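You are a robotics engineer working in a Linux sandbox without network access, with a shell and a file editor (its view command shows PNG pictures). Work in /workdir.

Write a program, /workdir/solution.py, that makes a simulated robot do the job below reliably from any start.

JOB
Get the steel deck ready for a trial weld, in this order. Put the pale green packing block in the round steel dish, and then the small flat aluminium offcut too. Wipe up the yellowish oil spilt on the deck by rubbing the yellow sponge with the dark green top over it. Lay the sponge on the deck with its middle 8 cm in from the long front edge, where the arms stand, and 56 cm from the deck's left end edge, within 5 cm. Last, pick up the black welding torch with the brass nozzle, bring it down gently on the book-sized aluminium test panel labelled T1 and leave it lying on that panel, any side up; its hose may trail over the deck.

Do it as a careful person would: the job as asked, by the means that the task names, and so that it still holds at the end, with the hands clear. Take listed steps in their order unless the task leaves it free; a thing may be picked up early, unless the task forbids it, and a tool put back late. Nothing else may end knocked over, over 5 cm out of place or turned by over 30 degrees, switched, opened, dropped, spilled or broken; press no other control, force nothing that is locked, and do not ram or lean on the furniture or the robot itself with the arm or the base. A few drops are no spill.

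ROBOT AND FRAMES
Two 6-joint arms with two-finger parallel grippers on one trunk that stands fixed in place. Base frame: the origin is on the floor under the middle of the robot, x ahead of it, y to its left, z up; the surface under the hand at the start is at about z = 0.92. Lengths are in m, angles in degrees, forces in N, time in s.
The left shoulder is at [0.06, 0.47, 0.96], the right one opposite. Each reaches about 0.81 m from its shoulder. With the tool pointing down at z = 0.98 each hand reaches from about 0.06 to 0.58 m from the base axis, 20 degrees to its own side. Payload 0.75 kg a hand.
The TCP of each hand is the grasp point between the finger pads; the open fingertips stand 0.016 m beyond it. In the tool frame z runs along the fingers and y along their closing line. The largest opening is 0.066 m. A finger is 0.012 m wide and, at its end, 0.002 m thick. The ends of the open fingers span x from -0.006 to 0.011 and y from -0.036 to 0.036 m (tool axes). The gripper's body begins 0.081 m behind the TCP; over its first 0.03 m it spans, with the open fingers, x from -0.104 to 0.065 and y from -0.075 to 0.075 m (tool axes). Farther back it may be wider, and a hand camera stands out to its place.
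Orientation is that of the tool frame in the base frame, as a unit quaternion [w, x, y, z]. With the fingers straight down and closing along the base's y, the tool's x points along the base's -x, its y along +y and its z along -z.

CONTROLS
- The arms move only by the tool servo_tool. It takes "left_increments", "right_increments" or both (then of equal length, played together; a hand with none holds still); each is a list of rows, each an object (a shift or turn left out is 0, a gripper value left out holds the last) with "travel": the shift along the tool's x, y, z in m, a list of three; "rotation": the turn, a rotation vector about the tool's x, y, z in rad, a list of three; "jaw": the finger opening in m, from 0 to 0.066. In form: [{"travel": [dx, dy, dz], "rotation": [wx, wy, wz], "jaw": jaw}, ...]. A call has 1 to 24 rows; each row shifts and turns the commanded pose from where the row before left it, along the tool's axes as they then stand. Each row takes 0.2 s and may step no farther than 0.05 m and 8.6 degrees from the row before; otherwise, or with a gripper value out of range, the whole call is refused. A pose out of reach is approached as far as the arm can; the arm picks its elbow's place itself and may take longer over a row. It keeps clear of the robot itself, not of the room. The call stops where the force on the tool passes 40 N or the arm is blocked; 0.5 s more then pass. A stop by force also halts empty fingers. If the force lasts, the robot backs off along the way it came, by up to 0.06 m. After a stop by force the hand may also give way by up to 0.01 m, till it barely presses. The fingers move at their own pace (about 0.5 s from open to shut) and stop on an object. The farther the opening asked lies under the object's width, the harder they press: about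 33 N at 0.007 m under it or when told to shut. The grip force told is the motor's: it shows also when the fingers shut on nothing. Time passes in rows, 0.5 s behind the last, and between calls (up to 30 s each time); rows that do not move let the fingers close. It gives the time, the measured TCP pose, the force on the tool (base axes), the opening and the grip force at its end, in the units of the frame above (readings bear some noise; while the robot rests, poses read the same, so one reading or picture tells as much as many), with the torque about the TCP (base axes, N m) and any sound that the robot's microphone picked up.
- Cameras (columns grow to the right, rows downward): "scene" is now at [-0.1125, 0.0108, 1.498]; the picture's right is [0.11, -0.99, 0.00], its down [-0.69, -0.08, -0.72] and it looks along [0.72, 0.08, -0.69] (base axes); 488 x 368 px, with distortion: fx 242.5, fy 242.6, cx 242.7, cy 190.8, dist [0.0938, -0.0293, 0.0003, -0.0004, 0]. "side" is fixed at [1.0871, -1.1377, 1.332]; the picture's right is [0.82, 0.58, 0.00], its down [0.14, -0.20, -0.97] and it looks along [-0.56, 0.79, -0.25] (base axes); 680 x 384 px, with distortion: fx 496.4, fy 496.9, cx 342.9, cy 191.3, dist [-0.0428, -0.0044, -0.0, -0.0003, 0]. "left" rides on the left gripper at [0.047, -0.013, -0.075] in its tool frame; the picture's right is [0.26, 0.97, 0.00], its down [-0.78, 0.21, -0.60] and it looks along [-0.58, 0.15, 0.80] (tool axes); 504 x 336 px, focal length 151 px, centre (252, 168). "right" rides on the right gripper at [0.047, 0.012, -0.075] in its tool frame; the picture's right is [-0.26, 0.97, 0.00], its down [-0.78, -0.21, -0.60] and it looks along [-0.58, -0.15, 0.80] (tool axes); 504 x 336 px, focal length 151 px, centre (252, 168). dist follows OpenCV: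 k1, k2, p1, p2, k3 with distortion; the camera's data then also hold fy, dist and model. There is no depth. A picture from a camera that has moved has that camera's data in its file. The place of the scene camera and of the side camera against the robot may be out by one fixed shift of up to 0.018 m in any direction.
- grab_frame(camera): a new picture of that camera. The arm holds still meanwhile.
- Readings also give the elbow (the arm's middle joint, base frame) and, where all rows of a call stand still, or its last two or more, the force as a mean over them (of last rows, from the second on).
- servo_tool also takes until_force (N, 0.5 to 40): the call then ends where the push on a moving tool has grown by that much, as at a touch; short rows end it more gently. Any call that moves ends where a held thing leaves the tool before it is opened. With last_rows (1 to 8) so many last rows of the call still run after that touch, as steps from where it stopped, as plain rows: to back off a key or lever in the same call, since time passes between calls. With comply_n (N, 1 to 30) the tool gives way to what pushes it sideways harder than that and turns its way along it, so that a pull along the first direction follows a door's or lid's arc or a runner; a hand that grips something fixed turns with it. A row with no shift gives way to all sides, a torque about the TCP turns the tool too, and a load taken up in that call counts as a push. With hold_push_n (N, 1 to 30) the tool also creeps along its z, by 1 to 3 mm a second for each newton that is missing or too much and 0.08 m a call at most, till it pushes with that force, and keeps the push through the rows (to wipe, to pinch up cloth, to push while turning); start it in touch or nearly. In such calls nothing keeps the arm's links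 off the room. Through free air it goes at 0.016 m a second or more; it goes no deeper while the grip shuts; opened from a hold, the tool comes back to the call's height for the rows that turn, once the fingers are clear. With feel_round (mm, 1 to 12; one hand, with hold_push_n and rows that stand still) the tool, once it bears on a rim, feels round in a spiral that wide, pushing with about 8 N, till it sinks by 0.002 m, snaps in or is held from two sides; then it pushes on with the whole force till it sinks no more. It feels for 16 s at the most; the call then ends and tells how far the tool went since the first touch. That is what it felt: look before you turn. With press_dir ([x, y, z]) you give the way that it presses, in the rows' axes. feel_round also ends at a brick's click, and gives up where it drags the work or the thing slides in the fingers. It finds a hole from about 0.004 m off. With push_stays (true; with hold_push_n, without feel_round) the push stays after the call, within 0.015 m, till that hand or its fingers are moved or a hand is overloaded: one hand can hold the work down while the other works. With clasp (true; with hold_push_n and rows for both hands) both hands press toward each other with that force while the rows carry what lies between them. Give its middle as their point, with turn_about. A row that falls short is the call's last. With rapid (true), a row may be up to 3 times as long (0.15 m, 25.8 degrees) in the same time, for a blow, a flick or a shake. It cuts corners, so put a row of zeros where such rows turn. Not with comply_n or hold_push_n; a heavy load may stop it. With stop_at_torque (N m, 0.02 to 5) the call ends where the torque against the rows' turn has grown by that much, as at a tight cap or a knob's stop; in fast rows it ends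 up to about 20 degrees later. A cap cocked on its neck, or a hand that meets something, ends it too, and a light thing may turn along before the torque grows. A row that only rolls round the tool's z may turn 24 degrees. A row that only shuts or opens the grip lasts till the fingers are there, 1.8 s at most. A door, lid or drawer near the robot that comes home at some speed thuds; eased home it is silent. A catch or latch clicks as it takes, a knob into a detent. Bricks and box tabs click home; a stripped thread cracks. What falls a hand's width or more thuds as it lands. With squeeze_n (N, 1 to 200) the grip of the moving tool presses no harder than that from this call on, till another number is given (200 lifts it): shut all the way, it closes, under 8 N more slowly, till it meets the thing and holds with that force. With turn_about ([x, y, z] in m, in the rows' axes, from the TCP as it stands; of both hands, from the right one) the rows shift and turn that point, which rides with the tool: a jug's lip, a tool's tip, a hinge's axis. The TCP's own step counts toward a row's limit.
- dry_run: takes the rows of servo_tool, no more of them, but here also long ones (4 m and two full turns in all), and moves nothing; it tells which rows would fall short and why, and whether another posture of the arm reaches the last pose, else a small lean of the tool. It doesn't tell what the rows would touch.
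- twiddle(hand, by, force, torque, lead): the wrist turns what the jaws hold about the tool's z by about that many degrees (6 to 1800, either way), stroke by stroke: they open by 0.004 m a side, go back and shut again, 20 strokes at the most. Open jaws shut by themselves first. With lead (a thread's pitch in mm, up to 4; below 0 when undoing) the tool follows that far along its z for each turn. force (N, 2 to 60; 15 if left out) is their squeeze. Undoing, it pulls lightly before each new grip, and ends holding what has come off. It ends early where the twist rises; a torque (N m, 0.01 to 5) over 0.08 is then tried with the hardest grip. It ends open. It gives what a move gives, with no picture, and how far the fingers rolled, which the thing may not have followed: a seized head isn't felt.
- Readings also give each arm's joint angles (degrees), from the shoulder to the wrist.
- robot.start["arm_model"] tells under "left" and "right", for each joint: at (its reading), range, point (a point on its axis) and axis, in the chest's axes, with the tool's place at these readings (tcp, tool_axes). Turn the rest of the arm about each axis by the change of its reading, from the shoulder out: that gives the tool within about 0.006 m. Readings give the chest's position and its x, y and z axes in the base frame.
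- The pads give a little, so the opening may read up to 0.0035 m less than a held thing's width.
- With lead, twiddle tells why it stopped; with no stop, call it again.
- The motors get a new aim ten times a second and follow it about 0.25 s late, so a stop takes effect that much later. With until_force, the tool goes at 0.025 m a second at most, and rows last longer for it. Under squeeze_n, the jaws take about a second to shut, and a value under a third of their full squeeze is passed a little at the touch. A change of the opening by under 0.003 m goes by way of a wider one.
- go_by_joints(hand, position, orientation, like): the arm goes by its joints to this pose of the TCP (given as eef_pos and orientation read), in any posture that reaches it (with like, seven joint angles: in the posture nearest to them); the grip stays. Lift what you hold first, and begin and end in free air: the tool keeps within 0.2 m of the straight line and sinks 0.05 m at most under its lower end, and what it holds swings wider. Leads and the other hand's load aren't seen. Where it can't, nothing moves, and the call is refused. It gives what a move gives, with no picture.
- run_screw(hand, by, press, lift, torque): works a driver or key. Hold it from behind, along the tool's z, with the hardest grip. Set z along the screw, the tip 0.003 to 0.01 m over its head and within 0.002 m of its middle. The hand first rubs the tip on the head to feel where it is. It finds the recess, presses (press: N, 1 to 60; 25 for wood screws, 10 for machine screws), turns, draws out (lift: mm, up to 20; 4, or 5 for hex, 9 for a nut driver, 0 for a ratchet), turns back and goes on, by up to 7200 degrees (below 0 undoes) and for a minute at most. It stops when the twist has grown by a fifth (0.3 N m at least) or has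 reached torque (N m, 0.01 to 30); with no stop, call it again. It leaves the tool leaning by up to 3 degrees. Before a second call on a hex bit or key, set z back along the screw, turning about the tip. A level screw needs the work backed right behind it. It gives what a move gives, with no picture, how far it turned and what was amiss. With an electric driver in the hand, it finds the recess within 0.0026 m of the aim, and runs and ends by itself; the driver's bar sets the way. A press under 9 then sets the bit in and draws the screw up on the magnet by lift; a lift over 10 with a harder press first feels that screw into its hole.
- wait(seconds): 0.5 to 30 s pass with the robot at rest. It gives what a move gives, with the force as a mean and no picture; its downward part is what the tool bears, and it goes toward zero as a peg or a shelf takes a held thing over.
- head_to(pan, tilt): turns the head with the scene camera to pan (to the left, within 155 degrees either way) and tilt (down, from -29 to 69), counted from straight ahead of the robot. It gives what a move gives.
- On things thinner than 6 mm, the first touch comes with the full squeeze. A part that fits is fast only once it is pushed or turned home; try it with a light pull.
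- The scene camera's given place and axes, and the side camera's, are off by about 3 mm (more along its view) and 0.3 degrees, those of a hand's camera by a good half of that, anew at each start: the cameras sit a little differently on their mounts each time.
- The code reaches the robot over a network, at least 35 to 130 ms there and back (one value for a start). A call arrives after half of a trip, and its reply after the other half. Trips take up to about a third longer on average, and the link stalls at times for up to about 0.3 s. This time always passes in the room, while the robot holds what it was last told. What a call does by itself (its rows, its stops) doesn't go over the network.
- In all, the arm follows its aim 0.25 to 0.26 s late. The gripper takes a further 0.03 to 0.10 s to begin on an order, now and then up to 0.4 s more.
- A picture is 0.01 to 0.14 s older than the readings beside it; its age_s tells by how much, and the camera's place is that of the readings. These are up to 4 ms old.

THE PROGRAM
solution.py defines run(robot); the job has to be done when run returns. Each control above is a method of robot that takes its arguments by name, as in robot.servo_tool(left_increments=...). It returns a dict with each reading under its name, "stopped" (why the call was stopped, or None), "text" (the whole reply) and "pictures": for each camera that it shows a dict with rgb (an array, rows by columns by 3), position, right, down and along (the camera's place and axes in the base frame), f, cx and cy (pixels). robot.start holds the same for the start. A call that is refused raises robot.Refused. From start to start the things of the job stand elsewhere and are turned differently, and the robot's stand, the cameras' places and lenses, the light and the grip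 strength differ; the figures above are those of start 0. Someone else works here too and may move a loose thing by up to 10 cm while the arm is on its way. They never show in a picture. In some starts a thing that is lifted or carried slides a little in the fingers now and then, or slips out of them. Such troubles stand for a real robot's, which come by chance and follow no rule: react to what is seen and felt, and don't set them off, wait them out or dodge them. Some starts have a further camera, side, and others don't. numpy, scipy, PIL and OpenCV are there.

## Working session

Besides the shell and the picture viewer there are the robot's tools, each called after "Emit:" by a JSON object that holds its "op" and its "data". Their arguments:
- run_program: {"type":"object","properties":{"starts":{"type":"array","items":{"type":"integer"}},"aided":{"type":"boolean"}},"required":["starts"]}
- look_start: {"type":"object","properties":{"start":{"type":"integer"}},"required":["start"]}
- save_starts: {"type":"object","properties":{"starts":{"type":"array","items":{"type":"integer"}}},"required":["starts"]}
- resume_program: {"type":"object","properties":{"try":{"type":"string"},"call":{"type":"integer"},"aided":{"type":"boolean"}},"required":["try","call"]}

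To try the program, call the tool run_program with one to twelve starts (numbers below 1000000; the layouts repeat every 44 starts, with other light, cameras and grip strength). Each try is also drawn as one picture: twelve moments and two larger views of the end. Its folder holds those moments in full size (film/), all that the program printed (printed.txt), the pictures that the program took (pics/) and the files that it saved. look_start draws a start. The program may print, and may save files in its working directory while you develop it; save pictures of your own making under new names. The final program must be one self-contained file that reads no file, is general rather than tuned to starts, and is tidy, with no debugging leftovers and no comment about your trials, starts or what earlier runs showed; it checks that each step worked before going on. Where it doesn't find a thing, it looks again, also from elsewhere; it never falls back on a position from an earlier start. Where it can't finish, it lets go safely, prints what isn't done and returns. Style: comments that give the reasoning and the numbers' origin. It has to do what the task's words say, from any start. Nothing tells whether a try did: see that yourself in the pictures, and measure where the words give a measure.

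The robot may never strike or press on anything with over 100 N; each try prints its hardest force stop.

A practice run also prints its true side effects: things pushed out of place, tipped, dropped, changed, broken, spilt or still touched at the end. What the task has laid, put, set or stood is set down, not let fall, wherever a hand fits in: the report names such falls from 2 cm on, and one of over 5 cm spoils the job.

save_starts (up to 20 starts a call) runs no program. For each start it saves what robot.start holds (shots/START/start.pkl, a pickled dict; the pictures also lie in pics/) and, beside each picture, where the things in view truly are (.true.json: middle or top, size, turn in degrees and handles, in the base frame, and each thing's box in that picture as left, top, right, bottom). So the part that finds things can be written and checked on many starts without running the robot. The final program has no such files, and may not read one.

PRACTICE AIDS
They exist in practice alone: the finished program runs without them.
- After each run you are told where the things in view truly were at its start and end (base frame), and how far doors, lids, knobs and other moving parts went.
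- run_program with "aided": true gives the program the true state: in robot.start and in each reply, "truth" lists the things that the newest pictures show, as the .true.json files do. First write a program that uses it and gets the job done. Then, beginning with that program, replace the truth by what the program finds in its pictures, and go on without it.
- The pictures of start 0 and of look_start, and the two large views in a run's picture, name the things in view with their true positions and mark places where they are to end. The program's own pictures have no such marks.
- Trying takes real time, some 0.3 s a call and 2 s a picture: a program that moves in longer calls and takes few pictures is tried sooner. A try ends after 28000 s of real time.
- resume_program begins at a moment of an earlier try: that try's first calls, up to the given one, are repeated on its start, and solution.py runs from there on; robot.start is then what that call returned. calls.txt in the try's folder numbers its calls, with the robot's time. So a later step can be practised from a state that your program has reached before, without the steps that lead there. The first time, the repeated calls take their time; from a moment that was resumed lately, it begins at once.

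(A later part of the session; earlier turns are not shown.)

```bash
cd /workdir; cat src/p0_head.py src/p1_view.py src/p2_solid.py src/p3_edges.py
```

```text
"""Gets the steel deck ready for a trial weld.

The head camera surveys the deck and says roughly where things are. The arm's
readings are some millimetres and degrees off, so every grasp is then aimed
with that hand's own camera, and every height is found by touch. Each step is
checked by eye or by the grip and is tried again from a new look if it failed.

Lengths are in m, forces in N, angles in rad unless a name says degrees.
"""
from collections import namedtuple

import cv2
import numpy as np
from scipy.optimize import least_squares
from scipy.spatial.transform import Rotation

DECK_Z = 0.92
UP = np.array([0.0, 0.0, 1.0])
SIDES = ("left", "right")

# The robot, from its description and its arm model.
SHOULDER = {"left": np.array([0.06, 0.47, 0.96]), "right": np.array([0.06, -0.47, 0.96])}
WRIST_TO_TCP = 0.2
ARM_LENGTH = 0.606          # upper arm and forearm, about half of it each
# Near that stretch, friction reads as a force that stops the arm, so it works well short of it where it can.
EASY_STRETCH, TRAVEL_STRETCH, FULL_STRETCH = 0.515, 0.55, 0.572
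JAW_OPEN = 0.066
TRAVEL_Z = DECK_Z + 0.13    # an empty hand at any lean clears all that lies within its reach
TIP_BEYOND_TCP = 0.016

# The things' measured sizes: length, width, height.
PANEL_SIZE = (0.26, 0.15, 0.022)
BLOCK_SIZE = (0.072, 0.040, 0.016)
OFFCUT_SIZE = (0.060, 0.024, 0.006)
SPONGE_SIZE = (0.090, 0.060, 0.032)
PANEL_Z = DECK_Z + PANEL_SIZE[2]
DISH_RIM_RADIUS, DISH_RIM_Z = 0.073, DECK_Z + 0.042
DISH_FLOOR_RADIUS, DISH_FLOOR_Z = 0.065, DECK_Z + 0.014


class Setback(Exception):
    """A step went wrong in a way that a new look and another try may mend."""


# ---------------------------------------------------------------- geometry

def turn(vector):
    """Rotation matrix of a rotation vector."""
    return cv2.Rodrigues(np.asarray(vector, float))[0]


def heading(yaw):
    """Level unit vector at this yaw."""
    return np.array([np.cos(yaw), np.sin(yaw), 0.0])


def bearing(vector):
    return float(np.arctan2(vector[1], vector[0]))


def wrap(angle, period=2 * np.pi):
    return (angle + period / 2) % period - period / 2


def gap(a, b):
    """Level distance between two points."""
    return float(np.hypot(a[0] - b[0], a[1] - b[1]))


def at_height(point, z):
    return np.array([point[0], point[1], z])


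def oblong(length, width, z=0.0, radius=0.0):
    """Outline of a level rectangle about the origin, with rounded corners if asked."""
    points = []
    for quarter, (sx, sy) in enumerate(((1, 1), (-1, 1), (-1, -1), (1, -1))):
        corner = np.array([sx * (length / 2 - radius), sy * (width / 2 - radius), z])
        steps = np.linspace(0, 1, 4) if radius else [0.0]
        points += [corner + radius * heading((quarter + s) * np.pi / 2) for s in steps]
    return np.array(points)


def box(size):
    """Corners of a box that stands on the origin."""
    return np.vstack([oblong(*size[:2]), oblong(*size)])


def lattice(xs, ys, zs=(0.0,)):
    return np.array([(x, y, z) for x in xs for y in ys for z in zs], float)


class Pose:
    """Where a thing lies: the middle of its foot, the yaw of its long axis, and its size as it lies."""

    def __init__(self, point, yaw=0.0, size=None):
        self.point = np.array(point, float)
        self.yaw = float(yaw)
        self.size = size

    def place(self, local):
        return np.asarray(local) @ turn(self.yaw * UP).T + self.point

    def local(self, points):
        return (np.asarray(points) - self.point) @ turn(self.yaw * UP)

    def inside(self, points):
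        """How far inside its outline points lie, seen from above; negative outside."""
        return (np.array(self.size[:2]) / 2 - np.abs(self.local(points)[..., :2])).min(-1)


# ---------------------------------------------------------------- pictures

def blur(image, sigma):
    return cv2.GaussianBlur(image, (0, 0), sigma)


def grow(mask, pixels):
    disc = cv2.getStructuringElement(cv2.MORPH_ELLIPSE, (2 * pixels + 1, 2 * pixels + 1))
    return cv2.dilate(mask.astype(np.uint8), disc) > 0


def filled_hull(shape, pixels):
    """A mask of the convex outline of some (column, row) pairs."""
    mask = np.zeros(shape, np.uint8)
    hull = cv2.convexHull(np.clip(np.rint(pixels * 8), -80000, 80000).astype(np.int32))
    cv2.fillConvexPoly(mask, hull, 1, shift=3)
    return mask > 0


def blobs(mask, least):
    """The connected parts of a mask that have at least so many pixels, largest first."""
    count, labels, stats, _ = cv2.connectedComponentsWithStats(mask.astype(np.uint8))
    order = sorted(range(1, count), key=lambda i: -stats[i, cv2.CC_STAT_AREA])
    return [labels == i for i in order if stats[i, cv2.CC_STAT_AREA] >= least]


def sample(image, pixels):
    """Bilinear values at an array of (column, row) pairs; zero outside the image."""
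    flat = np.asarray(pixels, np.float32).reshape(-1, 2)
    columns = 1024                              # remap takes maps of limited height only
    padded = np.resize(flat, (-(-len(flat) // columns), columns, 2))
    values = cv2.remap(image, padded, None, cv2.INTER_LINEAR)
    values = values.reshape((-1,) + image.shape[2:])[:len(flat)]
    return values.reshape(np.shape(pixels)[:-1] + image.shape[2:])


class View:
    """A picture with its camera, in colours that are measured against the grey deck."""

    def __init__(self, picture):
        self.rgb = np.asarray(picture["rgb"], np.float32)
        self.eye = np.array(picture["position"], float)
        self.axes = np.array([picture["right"], picture["down"], picture["along"]], float)
        self.focal = np.array([picture["f"], picture.get("fy", picture["f"])], float)
        self.centre = np.array([picture["cx"], picture["cy"]]) - 0.5    # to pixel indices
        self.dist = np.array(picture.get("dist", np.zeros(5)), float)
        self.hidden = np.zeros(self.rgb.shape[:2], bool)
        self.tcp = None                         # a hand's camera: the point it errs about

    def balance(self):
        """Takes out exposure and colour cast; most of what is lit near the robot is bare metal."""
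        x, y = np.meshgrid(np.arange(0.25, 0.8, 0.005), np.arange(-0.6, 0.6, 0.005))
        pixels, seen = self.look_up(np.stack([x, y, np.full_like(x, DECK_Z)], -1))
        colours = sample(self.rgb, pixels[seen]) if seen.sum() > 50 else self.rgb[~self.hidden]
        lit = colours[(colours.max(1) > 80) & (colours.max(1) < 245)]
        lit = lit if len(lit) > 50 else colours + 1
        white = np.median(lit / lit[:, 1:2], axis=0) * np.median(lit[:, 1])
        red, green, blue = np.moveaxis(blur(self.rgb, 0.7) / white.astype(np.float32), 2, 0)
        self.glare = (self.rgb.max(2) >= 250) & (self.rgb.min(2) >= 185)     # nearly white, so its tint is false
        self.light = (self.rgb / white.astype(np.float32)).mean(2)
        self.value = np.maximum(np.maximum(red, green), blue)
        self.green = (green - red) * ~self.glare
        self.yellow = (green - blue) * ~self.glare
        return self

    def nudged(self, error):
        """Eye and axes once the hand is leant about x and y through its TCP and raised."""
        lean = turn([error[0], error[1], 0.0])
        return self.tcp + lean @ (self.eye - self.tcp) + error[2] * UP, self.axes @ lean.T

    def project(self, points, error=None):
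        eye, axes = (self.eye, self.axes) if error is None else self.nudged(error)
        local = (np.asarray(points) - eye) @ axes.T
        flat = local[..., :2] / np.maximum(local[..., 2:], 1e-3)
        if self.dist.any():
            # The tangential terms come to under a fifth of a pixel. The polynomial
            # folds back far outside the picture, hence the cap on the radius.
            r2 = np.minimum((flat ** 2).sum(-1, keepdims=True), 2.2)
            flat = flat * (1 + self.dist[0] * r2 + self.dist[1] * r2 ** 2 + self.dist[4] * r2 ** 3)
        return flat * self.focal + self.centre

    def look_up(self, points, error=None):
        """The points' pixels, and which of them are in the picture and not behind the robot."""
        pixels = self.project(points, error)
        rows, columns = self.hidden.shape
        seen = (pixels >= 1).all(-1) & (pixels <= (columns - 2, rows - 2)).all(-1)
        index = np.where(seen[..., None], np.rint(pixels), 0).astype(int)
        return pixels, seen & ~self.hidden[index[..., 1], index[..., 0]]

    def rays(self, pixels):
        flat = (np.asarray(pixels, float) - self.centre) / self.focal
        if self.dist.any():
            flat = cv2.undistortPoints(flat.reshape(-1, 1, 2), np.eye(3), self.dist).reshape(flat.shape)
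        return flat @ self.axes[:2] + self.axes[2]

    def on_level(self, pixels, z):
        """Where the pixels' rays meet the level at height z; far away if they don't."""
        rays = self.rays(pixels)
        return self.eye + rays * (z - self.eye[2]) / np.minimum(rays[..., 2:], -1e-3)

    def hide(self, points, margin):
        """Marks the convex outline of these points as not showing the deck."""
        points = np.asarray(points)
        points = points[(points - self.eye) @ self.axes[2] > 0.005]
        if len(points) >= 3:
            self.hidden |= grow(filled_hull(self.hidden.shape, self.project(points)), margin)


class Map:
    """A view's level at some height, seen from straight above on a regular grid."""

    def __init__(self, view, middle, half, cell):
        self.cell = cell
        self.origin = np.array(middle, float) - (half[0], half[1], 0.0)
        rows, columns = np.indices((int(2 * half[0] / cell) + 1, int(2 * half[1] / cell) + 1))
        self.points = self.origin + cell * np.stack([rows, columns, 0 * rows], -1)
        pixels, self.seen = view.look_up(self.points)
        self.pixels = pixels.astype(np.float32)

    def of(self, image):
        return cv2.remap(image, self.pixels, None, cv2.INTER_LINEAR, borderMode=cv2.BORDER_REPLICATE)

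    def cells(self, points):
        """(column, row) pairs of points, as sample takes them."""
        return ((np.asarray(points) - self.origin) / self.cell)[..., 1::-1]


# A finger's bulk in tool axes, y counted outward from its pad; fitted round its outline in the picture.
FINGER_BULK = np.array([(x, y, z) for z, xs, ys in ((0.017, (-0.007, 0.008), (0.0, 0.004)),
                                                    (-0.03, (-0.012, 0.016), (0.0, 0.042)),
                                                    (-0.06, (-0.022, 0.021), (0.0, 0.07)))
                        for x in xs for y in ys])


def finger_bulks(jaw):
    return [(FINGER_BULK + (0, jaw / 2, 0)) * (1, sign, 1) for sign in (1, -1)]


# ---------------------------------------------------------------- the block and the sponge

# How far a hand's lean (about x and y) and height may be from what is believed.
HAND_DOUBT = np.array([0.045, 0.045, 0.004])

BLOCK_SHAPE = np.vstack([oblong(*BLOCK_SIZE[:2]), oblong(BLOCK_SIZE[0], 0.028, BLOCK_SIZE[2])])     # its sides lean inward
FOAM_HEIGHT = 0.025             # the rest of the sponge is its green layer
SPONGE_ON_SIDE = (SPONGE_SIZE[0], SPONGE_SIZE[2], 0.066)        # it bears 3 mm outside what shows of its sides


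def sponge_slice(bottom, top, quarters):
    """A layer of the sponge once it is rolled by so many quarter turns. At -1 the green faces its left."""
    points = np.vstack([oblong(*SPONGE_SIZE[:2], z - SPONGE_SIZE[2] / 2, 0.007) for z in (bottom, top)])
    return points @ turn([quarters * np.pi / 2, 0, 0]).T + (SPONGE_SIZE, SPONGE_ON_SIDE)[quarters % 2][2] / 2 * UP


def coloured_patches(view):
    """What may be the block or the sponge: (name, its green patch, the yellow foam that borders on that).

    Against the deck, the block is about half as much yellower as it is greener,
    the sponge's top 0.8 times as much, and the torch's teal rings hardly at all.
    At a grazing angle the sponge's top pales to the block's tint; its foam still tells.
    """
    least = 8 if view.tcp is None else 40
    shade = np.maximum(view.value, 0.3)             # divided by this, colours are alike in light and shade
    greenness = view.green / shade * ~view.hidden
    yellow = (view.yellow / shade > 0.28) & (greenness < 0.065) & (view.green > -0.6 * view.yellow) & ~view.hidden
    foams, blank = blobs(yellow, least // 2), np.zeros_like(yellow)
    for patch in blobs(greenness > 0.065, least):
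        strong = patch & (view.green >= np.median(view.green[patch]))
        tint = np.median(view.yellow[strong]) / np.median(view.green[strong])
        depth, near = np.median(greenness[strong]), grow(patch, 2)
        foam = np.any([blank] + [foam for foam in foams if (foam & near).any()], axis=0)
        # A little under half the colour's strength marks the outline however soft the picture is.
        for core in blobs(patch & (greenness > 0.4 * np.median(greenness[patch])), least)[:1]:
            if 0.2 < tint < 0.66 and 0.08 < depth < 0.27 and foam.sum() < 0.25 * patch.sum():
                # A lamp's glare may wash out its top, and leave only its sides in colour.
                yield "block", core | filled_hull(core.shape, np.argwhere(core)[:, ::-1]) & grow(view.glare, 1), blank
            elif 0.2 < tint and (foam.any() or 0.55 < tint < 1.3 and depth > 0.16):
                yield "sponge", core, foam
    for foam in foams:
        if foam.sum() > 8 * least:
            yield "sponge", blank, foam


def outline_of(view, patch):
    """Pixels round a patch, without those where the robot or the picture's frame cuts it."""
    fine = cv2.resize(blur(patch.astype(np.float32), 0.7), None, fx=3, fy=3) > 0.5
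    contours, _ = cv2.findContours(fine.astype(np.uint8), cv2.RETR_EXTERNAL, cv2.CHAIN_APPROX_NONE)
    if not contours:
        return np.zeros((0, 2))
    pixels = (max(contours, key=len)[::3, 0] + 0.5) / 3 - 0.5
    cut = grow(view.hidden, 2)
    cut[:2] = cut[-2:] = cut[:, :2] = cut[:, -2:] = True
    index = np.rint(pixels).astype(int)
    return pixels[~cut[index[:, 1], index[:, 0]]]


def hull_distance(corners, pixels):
    """How far each pixel lies outside (positive) the convex outline of the corners."""
    hull = corners[cv2.convexHull(corners.astype(np.float32), returnPoints=False)[:, 0]]
    sides = np.roll(hull, -1, 0) - hull
    normals = sides[:, ::-1] * (1, -1) / (np.linalg.norm(sides, axis=1, keepdims=True) + 1e-9)
    return (pixels @ normals.T - (hull * normals).sum(1)).max(1)


def overlap(view, corners, patch):
    """The share that a patch and the convex outline of these pixels have in common."""
    drawn = filled_hull(patch.shape, corners) & ~view.hidden
    return (drawn & patch).sum() / (drawn | patch).sum()


def fit_shape(view, parts, size, z):
    """Fits a thing that stands at height z. Its parts are pairs of a patch and the convex shape that makes it.

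    Seen from a hand, the known size and the perspective also tell how the hand
    truly leans and how high it is. Returns a score (the overlap of shapes and
    patches, less a toll on an unlikely error), the pose and that error of the hand.
    """
    patches, shapes = zip(*parts)
    outlines = [outline_of(view, patch) for patch in patches]
    if min(map(len, outlines)) < 8:
        return 0.0, None, None
    middle = view.on_level(np.argwhere(patches[0]).mean(0)[::-1], z + shapes[0][:, 2].mean())
    # Neighbouring outline pixels err together, so they count as about 40 findings.
    weight = min(1.0, np.sqrt(40 / sum(map(len, outlines)))) / 0.6
    free = 3 if view.tcp is None else 6

    def corners(q):
        return [view.project(Pose((q[0], q[1], z), q[2]).place(shape), q[3:] if len(q) > 3 else None) for shape in shapes]

    def misfit(q):
        off = np.hstack(list(map(hull_distance, corners(q), outlines)))
        return np.r_[weight * off / (1 + (off / 1.5) ** 2) ** 0.25, q[3:] / HAND_DOUBT[:len(q) - 3]]

    scale = np.r_[0.002, 0.002, 0.05, HAND_DOUBT / 3]
    lopsided = abs(shapes[-1][:, 1].mean()) > 0.001
    fits = [least_squares(misfit, (middle[0], middle[1], yaw), x_scale=scale[:3], max_nfev=15)
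            for yaw in np.arange(8 if lopsided else 4) * np.pi / 4]
    # A hand's lean can make the wrong way round look best at first, so the runner-up is followed too.
    fits = [least_squares(misfit, np.r_[fit.x, np.zeros(free - 3)], x_scale=scale[:free], max_nfev=30)
            for fit in sorted(fits, key=lambda fit: fit.cost)[:1 if view.tcp is None else 3]]
    q = min(fits, key=lambda fit: fit.cost).x
    error = np.r_[q[3:], np.zeros(6 - free)]
    score = np.mean([overlap(view, drawn, patch) for drawn, patch in zip(corners(q), patches)])
    return score - 0.01 * ((error / HAND_DOUBT) ** 2).sum(), Pose((q[0], q[1], z), q[2], size), error


def best_fit(view, options, z, near, reach):
    """The best of some (parts, size) options that lie within reach of a point: (score, pose, hand error)."""
    best = (0.0, None, None)
    for parts, size in options:
        if best[0] < 0.85 and gap(view.on_level(np.argwhere(parts[0][0]).mean(0)[::-1], z + size[2] / 2), near) < reach:
            best = max(best, fit_shape(view, parts, size, z), key=lambda fit: fit[0])
    return best


def find_block(view, z, near, reach):
    patches = [patch for name, patch, _ in coloured_patches(view) if name == "block"]
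    shapes = [BLOCK_SHAPE]
    if z == DISH_FLOOR_Z:
        # The dish mirrors the block's colour, but far more dimly than its lit faces show it.
        patches = [blobs(patch & (view.green > 0.5 * np.percentile(view.green[patch], 95)), 1)[0] for patch in patches]
        shapes.append(BLOCK_SHAPE[4:])
    return best_fit(view, [([(patch, shape)], BLOCK_SIZE) for patch in patches for shape in shapes], z, near, reach)


def find_sponge(view, z, near, reach):
    """Fits its whole outline, and that of the layer that faces the camera. After a fall it may lie any way up."""
    options = []
    for name, green, foam in coloured_patches(view):
        if name != "sponge":
            continue
        whole = ~grow(~grow(green | foam, 2), 2)
        layers = {"green": (green, FOAM_HEIGHT, SPONGE_SIZE[2]), "foam": (foam, 0.0, FOAM_HEIGHT)}
        for quarters, layer in ((0, "green"), (-1, "green"), (-1, "foam"), (2, "foam")):
            patch, bottom, top = layers[layer]
            parts = [(whole, sponge_slice(0.0, SPONGE_SIZE[2], quarters)), (patch, sponge_slice(bottom, top, quarters))]
            options.append((parts, SPONGE_ON_SIDE if quarters % 2 else SPONGE_SIZE))
    return best_fit(view, options, z, near, reach)


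# ---------------------------------------------------------------- bare metal things, by their edges

class Edges:
    """The slopes of a map's brightness. Metal on metal shows little else than its outline."""

    def __init__(self, view, level, faint):
        self.light = level.of(view.light)
        shade = blur(np.log(np.maximum(self.light, 0.05)), 0.7)
        self.slope = [cv2.Sobel(shade, -1, 0, 1) / 8, cv2.Sobel(shade, -1, 1, 0) / 8]     # along x, along y
        self.seen, self.faint = level.seen, faint

    def across(self, yaw):
        """0 to 1: how clearly an edge runs across this direction. One of slope `faint` counts half."""
        cos, sin = np.float32([np.cos(yaw), np.sin(yaw)])
        normal = np.abs(self.slope[0] * cos + self.slope[1] * sin)
        askew = np.abs(self.slope[1] * cos - self.slope[0] * sin)
        return blur(np.where(self.seen, normal / (normal + 2 * askew + self.faint), np.float32(0.15)), 0.8)


class Hairlines:
    """The thin dark lines of a map, and the dark flanks of its steps; soft shadows don't count."""

    def __init__(self, view, level, faint):
        self.light = level.of(view.light)
        shade = blur(np.log(np.maximum(self.light, 0.05)), 0.9)
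        self.bend = [cv2.Sobel(shade, -1, dx, dy) / (4 * faint) for dx, dy in ((0, 2), (1, 1), (2, 0))]
        self.seen = level.seen

    def across(self, yaw):
        """Up to 1 on a line across this direction. Grain gives either sign and cancels along a side."""
        cos, sin = np.float32([np.cos(yaw), np.sin(yaw)])
        bend = self.bend[0] * cos ** 2 + self.bend[1] * 2 * cos * sin + self.bend[2] * sin ** 2
        return np.where(self.seen, np.clip(bend, -1, 1), np.float32(0.1))


def mean_over(image, outline, cell):
    """For each cell of a map, the mean over a line or convex area that is placed about that cell."""
    half = int(np.abs(outline).max() / cell) + 2
    kernel = np.zeros((2 * half + 1, 2 * half + 1), np.float32)
    cv2.fillConvexPoly(kernel, np.rint((outline[:, 1::-1] / cell + half) * 8).astype(np.int32), 1.0, shift=3)
    return cv2.filter2D(image, -1, kernel / kernel.sum(), borderType=cv2.BORDER_REPLICATE)


def search_oblong(level, edges, size, plain):
    """The place and yaw at which all four sides of an oblong lie best on edges: (score, pose).

    plain is 1 where the map looks like the thing's top, and less where it doesn't.
    """
    best = (0.0, None)
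    for yaw in np.radians(np.arange(-90, 90, 3)):
        frame = Pose(np.zeros(3), yaw)
        corners = frame.place(oblong(*size[:2]))
        long_sides, ends = edges.across(yaw + np.pi / 2), edges.across(yaw)
        sides = [mean_over((long_sides, ends)[i % 2], corners[[i, (i + 1) % 4]], level.cell) for i in range(4)]
        # A cell's slack allows for a scale error. By the geometric mean, one
        # strong line can't make up for sides that aren't there.
        sides = [cv2.dilate(side, np.ones((3, 3))) for side in sides]
        score = np.prod(np.maximum(sides, 0.0) + np.float32(0.05), axis=0) ** 0.25
        score *= mean_over(plain, 0.85 * corners, level.cell)
        cell = np.unravel_index(score.argmax(), score.shape)
        if score[cell] > best[0]:
            best = (float(score[cell]), Pose(level.points[cell] - size[2] * UP, yaw, size))
    return best


def find_panel(view, corner):
    # The search ends short of the deck's own corner, which would pass for two of the panel's sides.
    level = Map(view, corner.place((0.21, -0.8, PANEL_SIZE[2])), (0.33, 0.62), 0.003)
    edges = Edges(view, level, 0.012)
    # Aluminium is brighter than the steel. What is nearly black is the torch, which may lie on it.
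    bright = np.clip((edges.light - 0.5) / 0.65, 0, 1)
    return search_oblong(level, edges, PANEL_SIZE, np.where(level.seen & (edges.light > 0.5), bright, np.float32(0.7)))


def find_offcut(view, z, near, reach):
    """Looks from a hand, within reach of a point, for the offcut lying at height z: (score, pose)."""
    level = Map(view, at_height(near, z + OFFCUT_SIZE[2]), (reach + 0.035,) * 2, 0.001)
    lines = Hairlines(view, level, 0.008)
    # The panel's label is of about the same size, but bears dark writing. The block and the oil have colour.
    marked = lines.light < 0.8 * cv2.medianBlur(np.uint8(np.clip(lines.light * 100, 0, 255)), 21) / 100
    tinted = np.maximum(np.abs(level.of(view.green)), level.of(view.yellow)) > 0.09
    plain = np.where(level.seen, np.where(marked | tinted | (lines.light < 0.5), -8.0, 1.0), 0.6)
    return search_oblong(level, lines, OFFCUT_SIZE, plain.astype(np.float32))


def find_dish(view, near, reach):
    """The place where both the rim and the edge of the floor lie best on edges: (score, pose)."""
    cell = 0.003 if view.tcp is None else 0.0015
    yaws = np.arange(20) * np.pi / 20
    score = 1.0
    for radius, z in ((DISH_RIM_RADIUS, DISH_RIM_Z), (DISH_FLOOR_RADIUS, DISH_FLOOR_Z)):
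        level = Map(view, at_height(near, z), np.minimum(reach, (0.3, 0.7)) + DISH_RIM_RADIUS, cell)
        edges = Edges(view, level, 0.02)
        ring = 0.0
        for yaw in yaws:
            found = np.dstack([edges.across(yaw) * level.seen, level.seen]).astype(np.float32)
            for spoke in (radius * heading(yaw), -radius * heading(yaw)):
                ring += cv2.warpAffine(found, np.c_[np.eye(2), -spoke[1::-1] / cell], level.seen.shape[::-1])
        # The fingers and what they hold may hide up to half of the circle at no cost.
        score = score * np.sqrt(ring[..., 0] / np.maximum(ring[..., 1], len(yaws)))
    best = np.unravel_index(score.argmax(), score.shape)
    return float(score[best]), Pose(at_height(level.points[best], DECK_Z))
```

```bash
cd /workdir; cat src/p4_deck.py src/p5_torch.py
```

```text
# ---------------------------------------------------------------- the deck and the oil

def find_corner(view):
    """The deck's front left corner, with the yaw that points from the front edge inward; or None."""
    x, y = np.meshgrid(np.arange(0.1, 0.6, 0.003), np.arange(-0.4, 1.0, 0.003), indexing="ij")
    shade = np.log(np.maximum(view.light, 0.05))
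    ahead = np.abs(y[0]) < 0.35                 # the stretch of the front edge between the arms
    best = None
    for yaw in np.radians(np.arange(-10, 10.1, 0.5)):
        points = Pose((0, 0, DECK_Z), yaw).place(np.stack([x, y, 0 * x], -1))
        pixels, seen = view.look_up(points)
        flat = sample(shade, pixels)
        # Coming from the robot, the plate's dark side gives way to its top, which stays bright.
        rise = np.median((flat[4:] - flat[:-4])[:, ahead], axis=1)
        profile = np.median(flat[:, ahead], axis=1)
        stays_bright = np.array([profile[i + 4:i + 40].min() > -0.5 for i in range(len(rise) - 1)] + [False])
        front = int((rise * stays_bright).argmax())
        if stays_bright[front] and (best is None or rise[front] > best[0]):
            best = (rise[front], front + 2, points, flat, seen, yaw)
    if best is None or best[0] < 0.1:
        return None
    _, front, points, flat, seen, yaw = best

    # The left edge is a step down to the darker floor that runs square to the front edge.
    # It must show over three quarters of 0.27 m, which nothing that lies on the deck does.
    top = slice(front + 4, front + 94)
    step = (flat[top, :-6] - flat[top, 6:]) * (seen[top, :-6] & seen[top, 6:])
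    score = np.percentile(step, 25, axis=0) * (y[0, 3:-3] > 0.2)
    if score.max() < 0.1:                       # the true step is 0.2 or more, any other under 0.06
        return None
    return Pose(points[front, score.argmax() + 3] - 0.011 * heading(yaw), yaw)      # the dark bevel is 11 mm wide


def oil_spots(view, middle, half, least):
    """The patches, as arrays of points, that are yellower than the deck by at least so much.

    Oil is about 0.15 yellower than the deck and neither greener nor redder. That
    tells it from rust and brass, which are redder, and from the far yellower sponge.
    """
    level = Map(view, at_height(middle, DECK_Z), half, 0.003)
    yellow, green = level.of(view.yellow), level.of(view.green)
    patches = blobs((yellow - np.median(yellow[level.seen]) > least) & level.seen, 6)
    return [level.points[patch] for patch in patches
            if np.percentile(yellow[patch], 90) < 0.28 and np.median(np.abs(green[patch])) < 0.04
            and np.median(level.of(view.value)[patch]) > 0.55]


# ---------------------------------------------------------------- the torch

# The torch's pose is that of its handle, with the yaw toward the hose.
HANDLE_RADIUS = 0.018
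HANDLE_RISE = 0.021                 # of its axis over what it lies on
HANDLE_SIZE = (0.137, 2 * HANDLE_RADIUS, HANDLE_RISE + HANDLE_RADIUS)
RINGS_AT = np.array([0.021, 0.0, 0.0])
NOZZLE_AT = np.array([-0.185, -0.034, 0.0])
NOZZLE_ROOT_AT = np.array([-0.165, -0.02, 0.0])
TORCH_MIDDLE_AT = np.array([-0.06, -0.015, 0.0])
NOZZLE_RADIUS = 0.011
NOZZLE_SIZE = (0.056, 2 * NOZZLE_RADIUS, 2 * NOZZLE_RADIUS)
NOZZLE_SHAPE = np.array([(x, r * np.cos(a), NOZZLE_RADIUS + r * np.sin(a))
                         for x, r in ((-0.028, 0.009), (0.0, NOZZLE_RADIUS), (0.028, 0.009))
                         for a in np.arange(8) * np.pi / 4])


def teal_spots(view, z, near, reach):
    """The middles of the few most teal patches at this height."""
    level = Map(view, at_height(near, z), (min(reach, 0.4), reach), 0.002)
    plausible = (view.yellow < 0.5 * view.green) & (view.light < 0.7)
    teal = blur(level.of(blur(view.green * plausible, 0.8)) * level.seen, 3)      # merges the three rings
    for _ in range(4):
        peak = np.unravel_index(teal.argmax(), teal.shape)
        if teal[peak] < 0.02:
            return
        patch = next(patch for patch in blobs(teal > 0.6 * teal[peak], 1) if patch[peak])
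        yield level.points[patch].mean(0)
        teal[grow(patch, 12)] = 0


def find_torch(view, z, near, reach):
    """Teal rings on a thick dark bar that has a red trigger ahead of them: (score, pose)."""
    dark = np.clip((0.65 - view.light) / 0.25, 0, 1) * (view.green > -0.1)
    red = np.clip((-view.green - 0.05) / 0.1, 0, 1) * (view.yellow < 0.08)
    bar = np.arange(-0.075, 0.036, 0.01)
    # Each cue: a picture, where on the torch it should be high, and what counts where that is hidden.
    cues = ((dark, lattice(bar, (-0.014, -0.007, 0, 0.007, 0.014)), 0.7),                     # handle
            (1 - dark, lattice(bar, (-0.032, -0.024, 0.024, 0.032)), 0.5),                    # deck beside it
            (0.5 + dark / 2, lattice(np.arange(-0.15, -0.09, 0.01), (-0.004, 0, 0.004)), 0.9),    # neck
            (0.4 + 6 * red, lattice((-0.055, -0.045, -0.035), np.arange(-0.035, 0.036, 0.007)), 0.4))    # trigger
    best = (0.0, None)
    # What shows of the rings is their upper side. That places them along the handle,
    # while the ray through their middle goes on to meet the handle's axis.
    for upper in teal_spots(view, z + HANDLE_RISE + 0.75 * HANDLE_RADIUS, near, reach):
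        spot = view.on_level(view.project(upper), z + HANDLE_RISE)
        for yaw in np.radians(np.arange(0, 360, 3)):
            spots = spot + np.arange(-0.012, 0.0121, 0.0015)[:, None] * heading(yaw + np.pi / 2)
            score = 1.0
            for image, local, unknown in cues:
                pixels, seen = view.look_up(spots[:, None] + local @ turn(yaw * UP).T)
                score = score * np.minimum(np.where(seen, sample(image, pixels), unknown).mean(1), 1.0)
            if score.max() > best[0]:
                axis = Pose(at_height(spots[score.argmax()], z), yaw)
                best = (float(score.max()), Pose(axis.place(axis.local(upper) * (1, 0, 0) - RINGS_AT), yaw, HANDLE_SIZE))
    return best


def find_nozzle(view, torch, z):
    """The brass piece about 0.19 m ahead of the handle's middle, with its yaw toward the handle; or None."""
    brass = (view.green < -0.04) & (view.yellow > 0.05) & ~view.hidden      # both redder and yellower than the deck
    reach = 1 if view.tcp is None else 4        # closes the highlight that runs along the nozzle
    for patch in blobs(~grow(~grow(brass, reach), reach), 12 if view.tcp is None else 150):
        along, across, _ = torch.local(view.on_level(np.argwhere(patch).mean(0)[::-1], z + NOZZLE_RADIUS))
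        if abs(along - NOZZLE_AT[0]) < 0.05 and abs(across) < 0.08:
            score, pose, _ = fit_shape(view, [(patch, NOZZLE_SHAPE)], NOZZLE_SIZE, z)
            if score > 0.35:
                return Pose(pose.point, torch.yaw + wrap(pose.yaw - torch.yaw, np.pi), NOZZLE_SIZE)
    return None
```

```bash
cd /workdir; cat src/p6_arm.py src/p7_plan.py
```

```text
# ---------------------------------------------------------------- the arms

def tool_axes(yaw, pitch=0.0, roll=0.0):
    """Fingers down and closing across yaw, then leant forward (pitch) and to the left (roll)."""
    return turn(yaw * UP) @ turn([roll, 0, 0]) @ turn([0, -pitch, 0]) @ np.diag([-1.0, 1.0, -1.0])


def nearer_side(point):
    return min(SIDES, key=lambda side: gap(point, SHOULDER[side]))


def stretch(side, points, axes):
    """Distance from the shoulder to the wrist with the TCP at these points."""
    return np.linalg.norm(points - WRIST_TO_TCP * axes[:, 2] - SHOULDER[side], axis=-1)


def wrist_bend(side, points, axes):
    """The sine of the angle by which the fingers point below the forearm's line, with the TCP at these points."""
    wrist = points - WRIST_TO_TCP * axes[:, 2] - SHOULDER[side]
    span, level = np.linalg.norm(wrist, axis=-1), np.linalg.norm(wrist[..., :2], axis=-1)
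    slope = np.arctan2(wrist[..., 2], level) - np.arccos(np.minimum(span / ARM_LENGTH, 1.0))
    return np.sin(slope) * (wrist[..., :2] @ axes[:2, 2]) / level - np.cos(slope) * axes[2, 2]


def drawn_in(side, point, axes, most=TRAVEL_STRETCH):
    """The point, moved level toward the shoulder until the stretch is no more than this."""
    wrist = point - WRIST_TO_TCP * axes[:, 2] - SHOULDER[side]
    excess = np.hypot(wrist[0], wrist[1]) - np.sqrt(most ** 2 - wrist[2] ** 2)
    return point - max(excess, 0.0) * heading(bearing(wrist))


class Arm:
    """One arm. Poses are where the hand truly is, as far as its error has been seen."""

    def __init__(self, robot, side):
        self.robot, self.side = robot, side
        self.reading = robot.start
        self.aim, self.aim_axes = self.read_pose()      # what the servo was last told
        self.error = np.zeros(3)                        # lean about x and y, and rise
        self.camera_offsets = []                        # seen along the closing line
        self.load = None                                # corners of what it holds, in tool axes
        self.held_width = 0.0
        self.parked = False

    def read_pose(self):
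        w, x, y, z = self.reading[self.side + "_orientation"]
        return np.array(self.reading[self.side + "_eef_pos"]), Rotation.from_quat([x, y, z, w]).as_matrix()

    @property
    def lean(self):
        return turn([self.error[0], self.error[1], 0.0])

    @property
    def point(self):
        return self.read_pose()[0] + self.error[2] * UP

    @property
    def axes(self):
        return self.lean @ self.read_pose()[1]

    @property
    def yaw(self):
        return bearing(np.cross(self.axes[:, 1], UP))

    @property
    def jaw(self):
        return self.reading[self.side + "_gripper_width"]

    @property
    def grip_force(self):
        return self.reading[self.side + "_grasp_force"]

    def rows(self, aim, aim_axes, stride, jaw=None):
        """Rows for a straight way from the present aim to a new one, which is noted as told."""
        spin = Rotation.from_matrix(self.aim_axes.T @ aim_axes).as_rotvec()
        shift = aim - self.aim
        count = int(max(1, np.ceil(np.linalg.norm(shift) / stride), np.ceil(np.linalg.norm(spin) / 0.14)))
        rows = [{"travel": (shift / count @ self.aim_axes @ turn(spin * i / count)).tolist(),
                 "rotation": (spin / count).tolist()} for i in range(count)]
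        if jaw is not None:
            rows[0]["jaw"] = float(np.clip(jaw, 0.0, JAW_OPEN))
        self.aim, self.aim_axes = np.array(aim, float), aim_axes
        return rows

    def play(self, rows, **options):
        """Sends the rows; returns why they were stopped, if they were."""
        self.parked = False
        for first in range(0, len(rows), 24):
            self.reading = self.robot.servo_tool(**{self.side + "_increments": rows[first:first + 24]}, **options)
            stopped = self.reading["stopped"] or ("out of reach" if "out of reach" in self.reading["text"] else None)
            if stopped or "hold_push_n" in options:
                self.aim, self.aim_axes = self.read_pose()      # these leave the servo aiming where the tool is
            self.check_hold()
            if stopped:
                return stopped
        return None

    def drive(self, aim, aim_axes, stride, jaw=None, **options):
        """Takes the aim straight to a new one; returns why the arm was stopped, if it was."""
        for _ in range(5):
            stopped = self.play(self.rows(aim, aim_axes, stride, jaw), **options)
            # Soft foam that only shifts in the fingers is also reported as gone. The grip says that it isn't.
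            if "left the tool" not in (stopped or ""):
                return stopped
        return None

    def move(self, point, axes=None, jaw=None, stride=0.04, **options):
        axes = self.aim_axes if axes is None else self.lean.T @ axes
        return self.drive(np.asarray(point) - self.error[2] * UP, axes, stride, jaw, **options)

    def shift(self, by, stride=0.04):
        return self.drive(self.aim + by, self.aim_axes, stride)

    def set_jaw(self, jaw, **options):
        return self.drive(self.aim, self.aim_axes, 1.0, jaw, **options)

    def settle(self, point, within=0.002, tries=3, slack=0.0):
        """Friction and sag leave the tool up to 20 mm off its aim; this moves the aim to make up.

        Up to slack, an error in height is left as it is.
        """
        for _ in range(tries):
            off = point - self.point
            off[2] -= np.clip(off[2], -slack, slack)
            if np.linalg.norm(off) < within or self.shift(0.85 * off * min(1.0, 0.02 / np.linalg.norm(off))):
                return

    def go(self, point, axes=None, jaw=None, stride=0.04):
        """A move through free air. Friction alone may stop one, so it gets a second, slower try."""
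        axes = self.lean @ self.aim_axes if axes is None else axes
        if self.move(point, axes, jaw, stride) and self.move(point, axes, jaw, stride / 2):
            raise Setback(f"the {self.side} arm was stopped on its way")

    def rise(self, z, stride=0.02):
        """Up to this height by the readings: on its way up the tool trails its aim, the more so with a load."""
        most = max(stretch(self.side, self.point, self.axes) - 0.003, TRAVEL_STRETCH)      # as near plumb as it can
        for _ in range(5):
            if self.point[2] > z - 0.004:
                return
            self.shift(drawn_in(self.side, at_height(self.point, z + 0.004), self.axes, most) - self.point, stride)

    def travel(self, point, axes, jaw):
        """Takes the empty hand up, across above everything, and down to this pose."""
        self.rise(TRAVEL_Z - 0.02)
        if gap(point, self.point) > 0.03 or np.trace(axes.T @ self.axes) < 2.9:
            self.go(drawn_in(self.side, at_height(point, max(point[2], TRAVEL_Z)), axes), axes, jaw)
        self.go(point, axes, jaw, 0.02)

    def park(self):
        """Out of the head camera's way and the other arm's."""
        if self.parked:
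            return
        self.rise(TRAVEL_Z - 0.02)
        self.error = np.zeros(3)                # it goes with the posture
        point, axes = SHOULDER[self.side] + (0.21, 0.0, 0.19), tool_axes(0.0)
        self.go(point, axes, JAW_OPEN)
        # After a stop, the aim is known only to a degree or so. A move by joints sets it exactly.
        x, y, z, w = Rotation.from_matrix(axes).as_quat()
        self.reading = self.robot.go_by_joints(hand=self.side, position=point.tolist(), orientation=[w, x, y, z],
                                               like=self.reading[self.side + "_joint angles"])
        self.parked = True

    def lower(self, z, touch=4.5):
        """Comes straight down, in short steps, on what should stop the TCP at about height z.

        On the way down, friction alone reads as 5 to 9 N upward. A touch is so many
        newtons beyond what the last free steps read; a 4 mm step adds up to 9 more.
        """
        free = 11.0
        while self.point[2] > z - 0.02:
            before = self.point[2]
            step = np.clip(before - (z + 0.01), 0.004, 0.012)
            stopped = self.shift(-step * UP)
            push = self.reading[self.side + "_contact_force"][2]
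            if stopped or push > free + touch:
                self.shift(0.004 * UP)          # friction keeps it there, but now barely pressing
                return
            if before - self.point[2] > 0.75 * step:
                free = np.clip(push, 6.0, free)

    def shut(self, jaw, squeeze, thing):
        """Closes on a thing, and from now on watches that it stays."""
        self.set_jaw(jaw, squeeze_n=squeeze)
        self.set_jaw(jaw)                       # lets a soft grip finish closing
        self.load = (thing.place(box(thing.size)) - self.point) @ self.axes
        self.held_width = self.jaw
        self.check_hold()

    def check_hold(self):
        if self.load is None:
            return
        # Fingers that were told to stop at a width show a loss by their force alone.
        if self.jaw < 0.5 * self.held_width or self.grip_force < 1.5:
            self.load = None
            raise Setback(f"the {self.side} hand lost its grip")

    def open_to(self, jaw):
        for _ in range(3):
            self.set_jaw(jaw, squeeze_n=200)
            if self.jaw > jaw - 0.001:
                return
            # The tips are dragging. A change of under 3 mm would not be made, hence the step back.
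            self.drive(self.aim + 0.003 * UP, self.aim_axes, 1.0, min(self.jaw, jaw - 0.005))

    def release(self, jaw=JAW_OPEN):
        """Opens to this width, rises clear of what it held, and draws back along the fingers."""
        self.load, z = None, self.point[2]
        if jaw < JAW_OPEN:
            self.set_jaw(jaw - 0.005, squeeze_n=200)        # a first little way lets a hard thing settle
        for _ in range(5):
            self.open_to(jaw)
            self.rise(z + 0.04, 0.01)
            if jaw < JAW_OPEN:
                break
            # The sponge is light and as wide as the opening, so it may cling. A pinch tells, and squares it up.
            self.set_jaw(0.04)
            if self.grip_force < 2.5:
                break
            # Opened 10 mm above the deck, it isn't wedged askew between the deck and the pads.
            for _ in range(12):
                if self.point[2] < z + 0.012 or self.shift(-0.006 * UP):
                    break
        self.drive(self.aim - 0.03 * self.axes[:, 2], self.aim_axes, 0.015, jaw)

    def hide_in(self, view):
        """Marks where this arm may stand in the head camera's picture."""
        cube = lattice((-1, 1), (-1, 1), (-1, 1))
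        joints = (SHOULDER[self.side], np.array(self.reading[self.side + "_elbow"]),
                  self.point - WRIST_TO_TCP * self.axes[:, 2])
        for near, far in zip(joints, joints[1:]):
            view.hide(np.vstack([near + 0.035 * cube, far + 0.035 * cube]), 1)
        hand = np.vstack([cube * (0.075, 0.08, 0.06) - (0.02, 0, 0.14), cube * (0.01, 0.04, 0) + (0, 0, 0.016)])
        for bulk in [hand] + ([] if self.load is None else [self.load]):
            view.hide(bulk @ self.axes.T + self.point, 3)

    def check_camera(self, view):
        """The camera sits a little off on its mount; the open fingers' inner edges show how far."""
        point, axes = self.read_pose()
        x, y = np.meshgrid(np.linspace(-0.002, 0.004, 7), np.arange(0.028, 0.041, 0.0001))
        edges = []
        for sign in (1, -1):
            across = np.stack([x, sign * y, np.full_like(x, TIP_BEYOND_TCP)], -1) @ axes.T + point
            light = sample(view.rgb.mean(2), view.project(across)).mean(1) + 1
            fall = np.log(light[:-12] / light[12:])
            if fall.max() < 0.5:
                return                  # something dark lies behind the fingertip
            edges.append(sign * np.average(y[6:-6, 0], weights=np.maximum(fall - fall.max() / 2, 0)))
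        if abs(edges[0] - edges[1] - JAW_OPEN) < 0.005:
            self.camera_offsets.append(np.mean(edges))

    def look(self):
        view = View(self.robot.grab_frame(camera=self.side)["pictures"][self.side])
        if self.jaw > JAW_OPEN - 0.0005:
            self.check_camera(view)
        view.tcp, axes = self.read_pose()
        view.eye -= axes[:, 1] * np.median(self.camera_offsets or [0.0])
        view.eye, view.axes = view.nudged(self.error)
        view.tcp = self.point
        for bulk in finger_bulks(self.jaw) + ([] if self.load is None else [self.load]):
            view.hide(bulk @ self.axes.T + self.point, 4)
        view.hidden[300:] = True        # the gripper's own body may show along the lower border
        return view.balance()


# ---------------------------------------------------------------- choosing grips and places

# How a thing is taken: the opening beforehand, the share of its width that the
# fingers are told to close to, their force, how far their tips stay above the
# ground, the range of pitch and the most roll in degrees, and the places along it.
Hold = namedtuple("Hold", "jaw shut_to squeeze tip_rise pitches roll offsets")
HOLDS = {
    # Only at their very foot do the block's sloping sides give a hold, and a hard squeeze shoots it out.
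    "block": Hold(JAW_OPEN, 0.0, 8, 0.0, (0, 45), 0, (0.0,)),
    # A rolled hand would pass over the 6 mm offcut with one fingertip.
    "offcut": Hold(0.056, 0.0, 200, 0.0, (0, 45), 5, (0.0,)),
    # Squashed to 0.58 the foam pushes back with 7 N. The tips must not scrape when wiping.
    # It is as wide as the opening: well pitched fingers slide on, while steep or rolled ones tip it over.
    "sponge": Hold(JAW_OPEN, 0.58, 200, 0.011, (35, 55), 5, (0.0, -0.01, -0.02, -0.028)),
    "nozzle": Hold(0.05, 0.0, 200, 0.0, (0, 45), 15, (0.012,)),
    # The trigger ends 30 mm ahead of the rings; a finger pitched further would press it.
    "torch": Hold(JAW_OPEN, 0.0, 200, 0.0, (0, 15), 20, (RINGS_AT[0],)),
}

# The gripper's body in tool axes, from the robot's description with 5 mm to spare.
BODY = np.vstack([lattice(np.linspace(-0.109, 0.07, 8), np.linspace(-0.08, 0.08, 7), (-0.076,)),
                  lattice((0.07,), np.linspace(-0.08, 0.08, 7), (-0.105, -0.135))])
# A finger is a wedge: points on its back, with y counted from its pad.
FINGER_BACK = np.array([(x, y, z) for y, z in ((0.002, 0.016), (0.012, 0.0), (0.025, -0.024), (0.04, -0.055))
                        for x in (-0.007, 0.009)])


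def heights(things, points):
    """The height of what stands under each point. The one thing without a size is the round dish."""
    top = np.full(np.shape(points)[:-1], DECK_Z)
    for thing in things:
        if thing.size is None:
            radius = np.linalg.norm((points - thing.point)[..., :2], axis=-1)
            z = np.interp(radius, (DISH_FLOOR_RADIUS, DISH_RIM_RADIUS, DISH_RIM_RADIUS + 0.006),
                          (DISH_FLOOR_Z, DISH_RIM_Z, DISH_RIM_Z), right=DECK_Z)
        else:
            z = np.where(thing.inside(points) > -0.003, thing.point[2] + thing.size[2], DECK_Z)
        top = np.maximum(top, z)
    return top


def excess(amount, unit):
    """A cost that is nothing up to zero, and grows from there with the square."""
    return (np.maximum(amount, 0.0) / unit) ** 2


def footprint(size, margin=0.0):
    return lattice(np.linspace(-1, 1, 7) * (size[0] / 2 + margin), np.linspace(-1, 1, 5) * (size[1] / 2 + margin))


def facing(side, pose):
    """The pose of a thing whose ends are alike, with the yaw that points away from this shoulder."""
    outward = bearing(pose.point - SHOULDER[side])
    return Pose(pose.point, outward + wrap(pose.yaw - outward, np.pi), pose.size)


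class Grip:
    """How a hand stands to a thing. Kept from pick to place, it sets the thing down level."""

    def __init__(self, name, side, pitch, roll=0.0, offset=0.0):
        self.name, self.side, self.hold = name, side, HOLDS[name]
        self.pitch, self.roll, self.offset = pitch, roll, offset

    def fingers(self, jaw):
        return np.vstack([(FINGER_BACK + (0, jaw / 2, 0)) * (1, sign, 1) for sign in (1, -1)])

    def axes(self, yaw):
        return tool_axes(yaw, self.pitch, self.roll)

    def point(self, pose, jaw):
        """The TCP that puts the fingertips at their height over the thing's foot, and neither below it."""
        axes = self.axes(0.0)
        lower_tip = -(self.fingers(jaw) @ axes[2]).min()
        return pose.place((self.offset, 0.0, max(lower_tip, TIP_BEYOND_TCP + self.hold.tip_rise)))

    def squared(self):
        """The grip once the thing is lifted: flat sides turn square to the pads."""
        return self.leant(0.0, -self.roll)

    def leant(self, pitch, roll=0.0):
        return Grip(self.name, self.side, self.pitch + pitch, self.roll + roll, self.offset)

    def strain(self, spots, yaw, things, size=None):
        """How awkward it is to take a thing at these spots, or to put one of this size there.

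        About 1 is easy; infinite is out of reach or would run into something.
        """
        jaw = self.hold.jaw if size is None else min(size[1] + 0.008, JAW_OPEN)
        axes, frame = self.axes(yaw), Pose(np.zeros(3), yaw)
        tcp = self.point(frame, jaw)
        bulk = np.vstack([BODY, self.fingers(jaw)]) @ axes.T + tcp
        if size is not None:
            bulk = np.vstack([bulk, frame.place(footprint(size))])
        spots = np.atleast_2d(spots)
        span, bend = stretch(self.side, spots + tcp, axes), wrist_bend(self.side, spots + tcp, axes)
        outward = spots - SHOULDER[self.side]
        twist = np.abs(wrap(yaw - np.arctan2(outward[:, 1], outward[:, 0])))
        # With the fingers in line with the forearm, the wrist flips over and runs into its end stops.
        reached = (span < FULL_STRETCH) & (bend > 0.17) & (twist < 2.6)
        clash = np.full(len(spots), np.inf)
        if reached.any():
            bulk = spots[reached, None] + bulk
            clash[reached] = (heights(things, bulk) - bulk[..., 2]).max(1)
        cost = ((self.pitch / 0.45) ** 2 + 2 * abs(self.roll) / np.radians(max(self.hold.roll, 5)) + 60 * max(-self.offset, 0)
                + excess(span - EASY_STRETCH, 0.03) + excess(0.35 - bend, 0.1) + 0.2 * twist ** 2 + np.maximum(clash, 0) / 0.005)
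        return np.where(clash < 0.01, cost, np.inf)


def grips_for(name, pose, things):
    """Ways to take a thing, easiest first: (strain, grip, the pose with the hand's yaw).

    Of each hand and pitch, only the plain grip and the easiest rolled or shifted one are kept.
    """
    hold, ways = HOLDS[name], {}
    for side in SIDES:
        if gap(pose.point, SHOULDER[side]) > FULL_STRETCH + WRIST_TO_TCP + 0.03:
            continue
        faced = pose if name in ("torch", "nozzle") else facing(side, pose)
        for pitch, roll, offset in lattice(np.arange(hold.pitches[0], hold.pitches[1] + 1, 5),
                                           np.arange(-hold.roll, hold.roll + 1, 5), hold.offsets):
            grip = Grip(name, side, np.radians(pitch), np.radians(roll), offset)
            strain, kind = float(grip.strain(faced.point, faced.yaw, things)[0]), (side, pitch, roll != 0 or offset < 0)
            if strain < ways.get(kind, [np.inf])[0]:
                ways[kind] = (strain, grip, faced)
    return sorted(ways.values(), key=lambda way: way[0])


def easiest(grip, size, places, things):
    """Of some (spots, yaw, drawbacks) places, the one where a thing of this size is put most easily: (cost, pose)."""
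    best = (np.inf, None)
    for spots, yaw, drawbacks in places:
        costs = drawbacks + grip.strain(spots, yaw, things, size)
        if costs.min() < best[0]:
            best = (costs.min(), Pose(np.atleast_2d(spots)[costs.argmin()], yaw, size))
    return best


def wipe_path(grip, size, oil, things):
    """Poses of the sponge that take it over all of the oil: (cost, poses)."""
    middle = (oil.min(0) + oil.max(0)) / 2
    best = (np.inf, None)
    for yaw in bearing(middle - SHOULDER[grip.side]) + np.radians(np.arange(-90, 91, 15)):
        frame = Pose(middle, yaw)
        # The sponge's ends go 18 mm past the oil, for what the cameras and the
        # arm are off. The strokes go sideways till its middle is at the oil's edge.
        half = np.abs(frame.local(oil)).max(0)
        along, across = max(half[0] + 0.018 - size[0] / 2, 0.008), max(half[1], 0.025)
        turns = [(0, 0), (0, 1), (0, -1), (1, -1), (1, 1), (-1, 1), (-1, -1), (1, -1), (1, 1), (0, 1), (0, -1),
                 (-1, -1), (-1, 1), (0, 0)]
        shares = np.linspace(1, 0, 6)
        cost, poses = 0.0, []
        for u, v in turns:
            # A stroke is cut short where it would leave the reach or meet something.
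            spots = frame.place(shares[:, None] * (u * along, v * across, 0.0))
            strain = grip.strain(spots, yaw, things, size) + 10 * (1 - shares)
            cost += strain.min() / len(turns)
            poses.append(Pose(spots[strain.argmin()], yaw, size))
        if cost < best[0]:
            best = (cost, poses)
    return best
```

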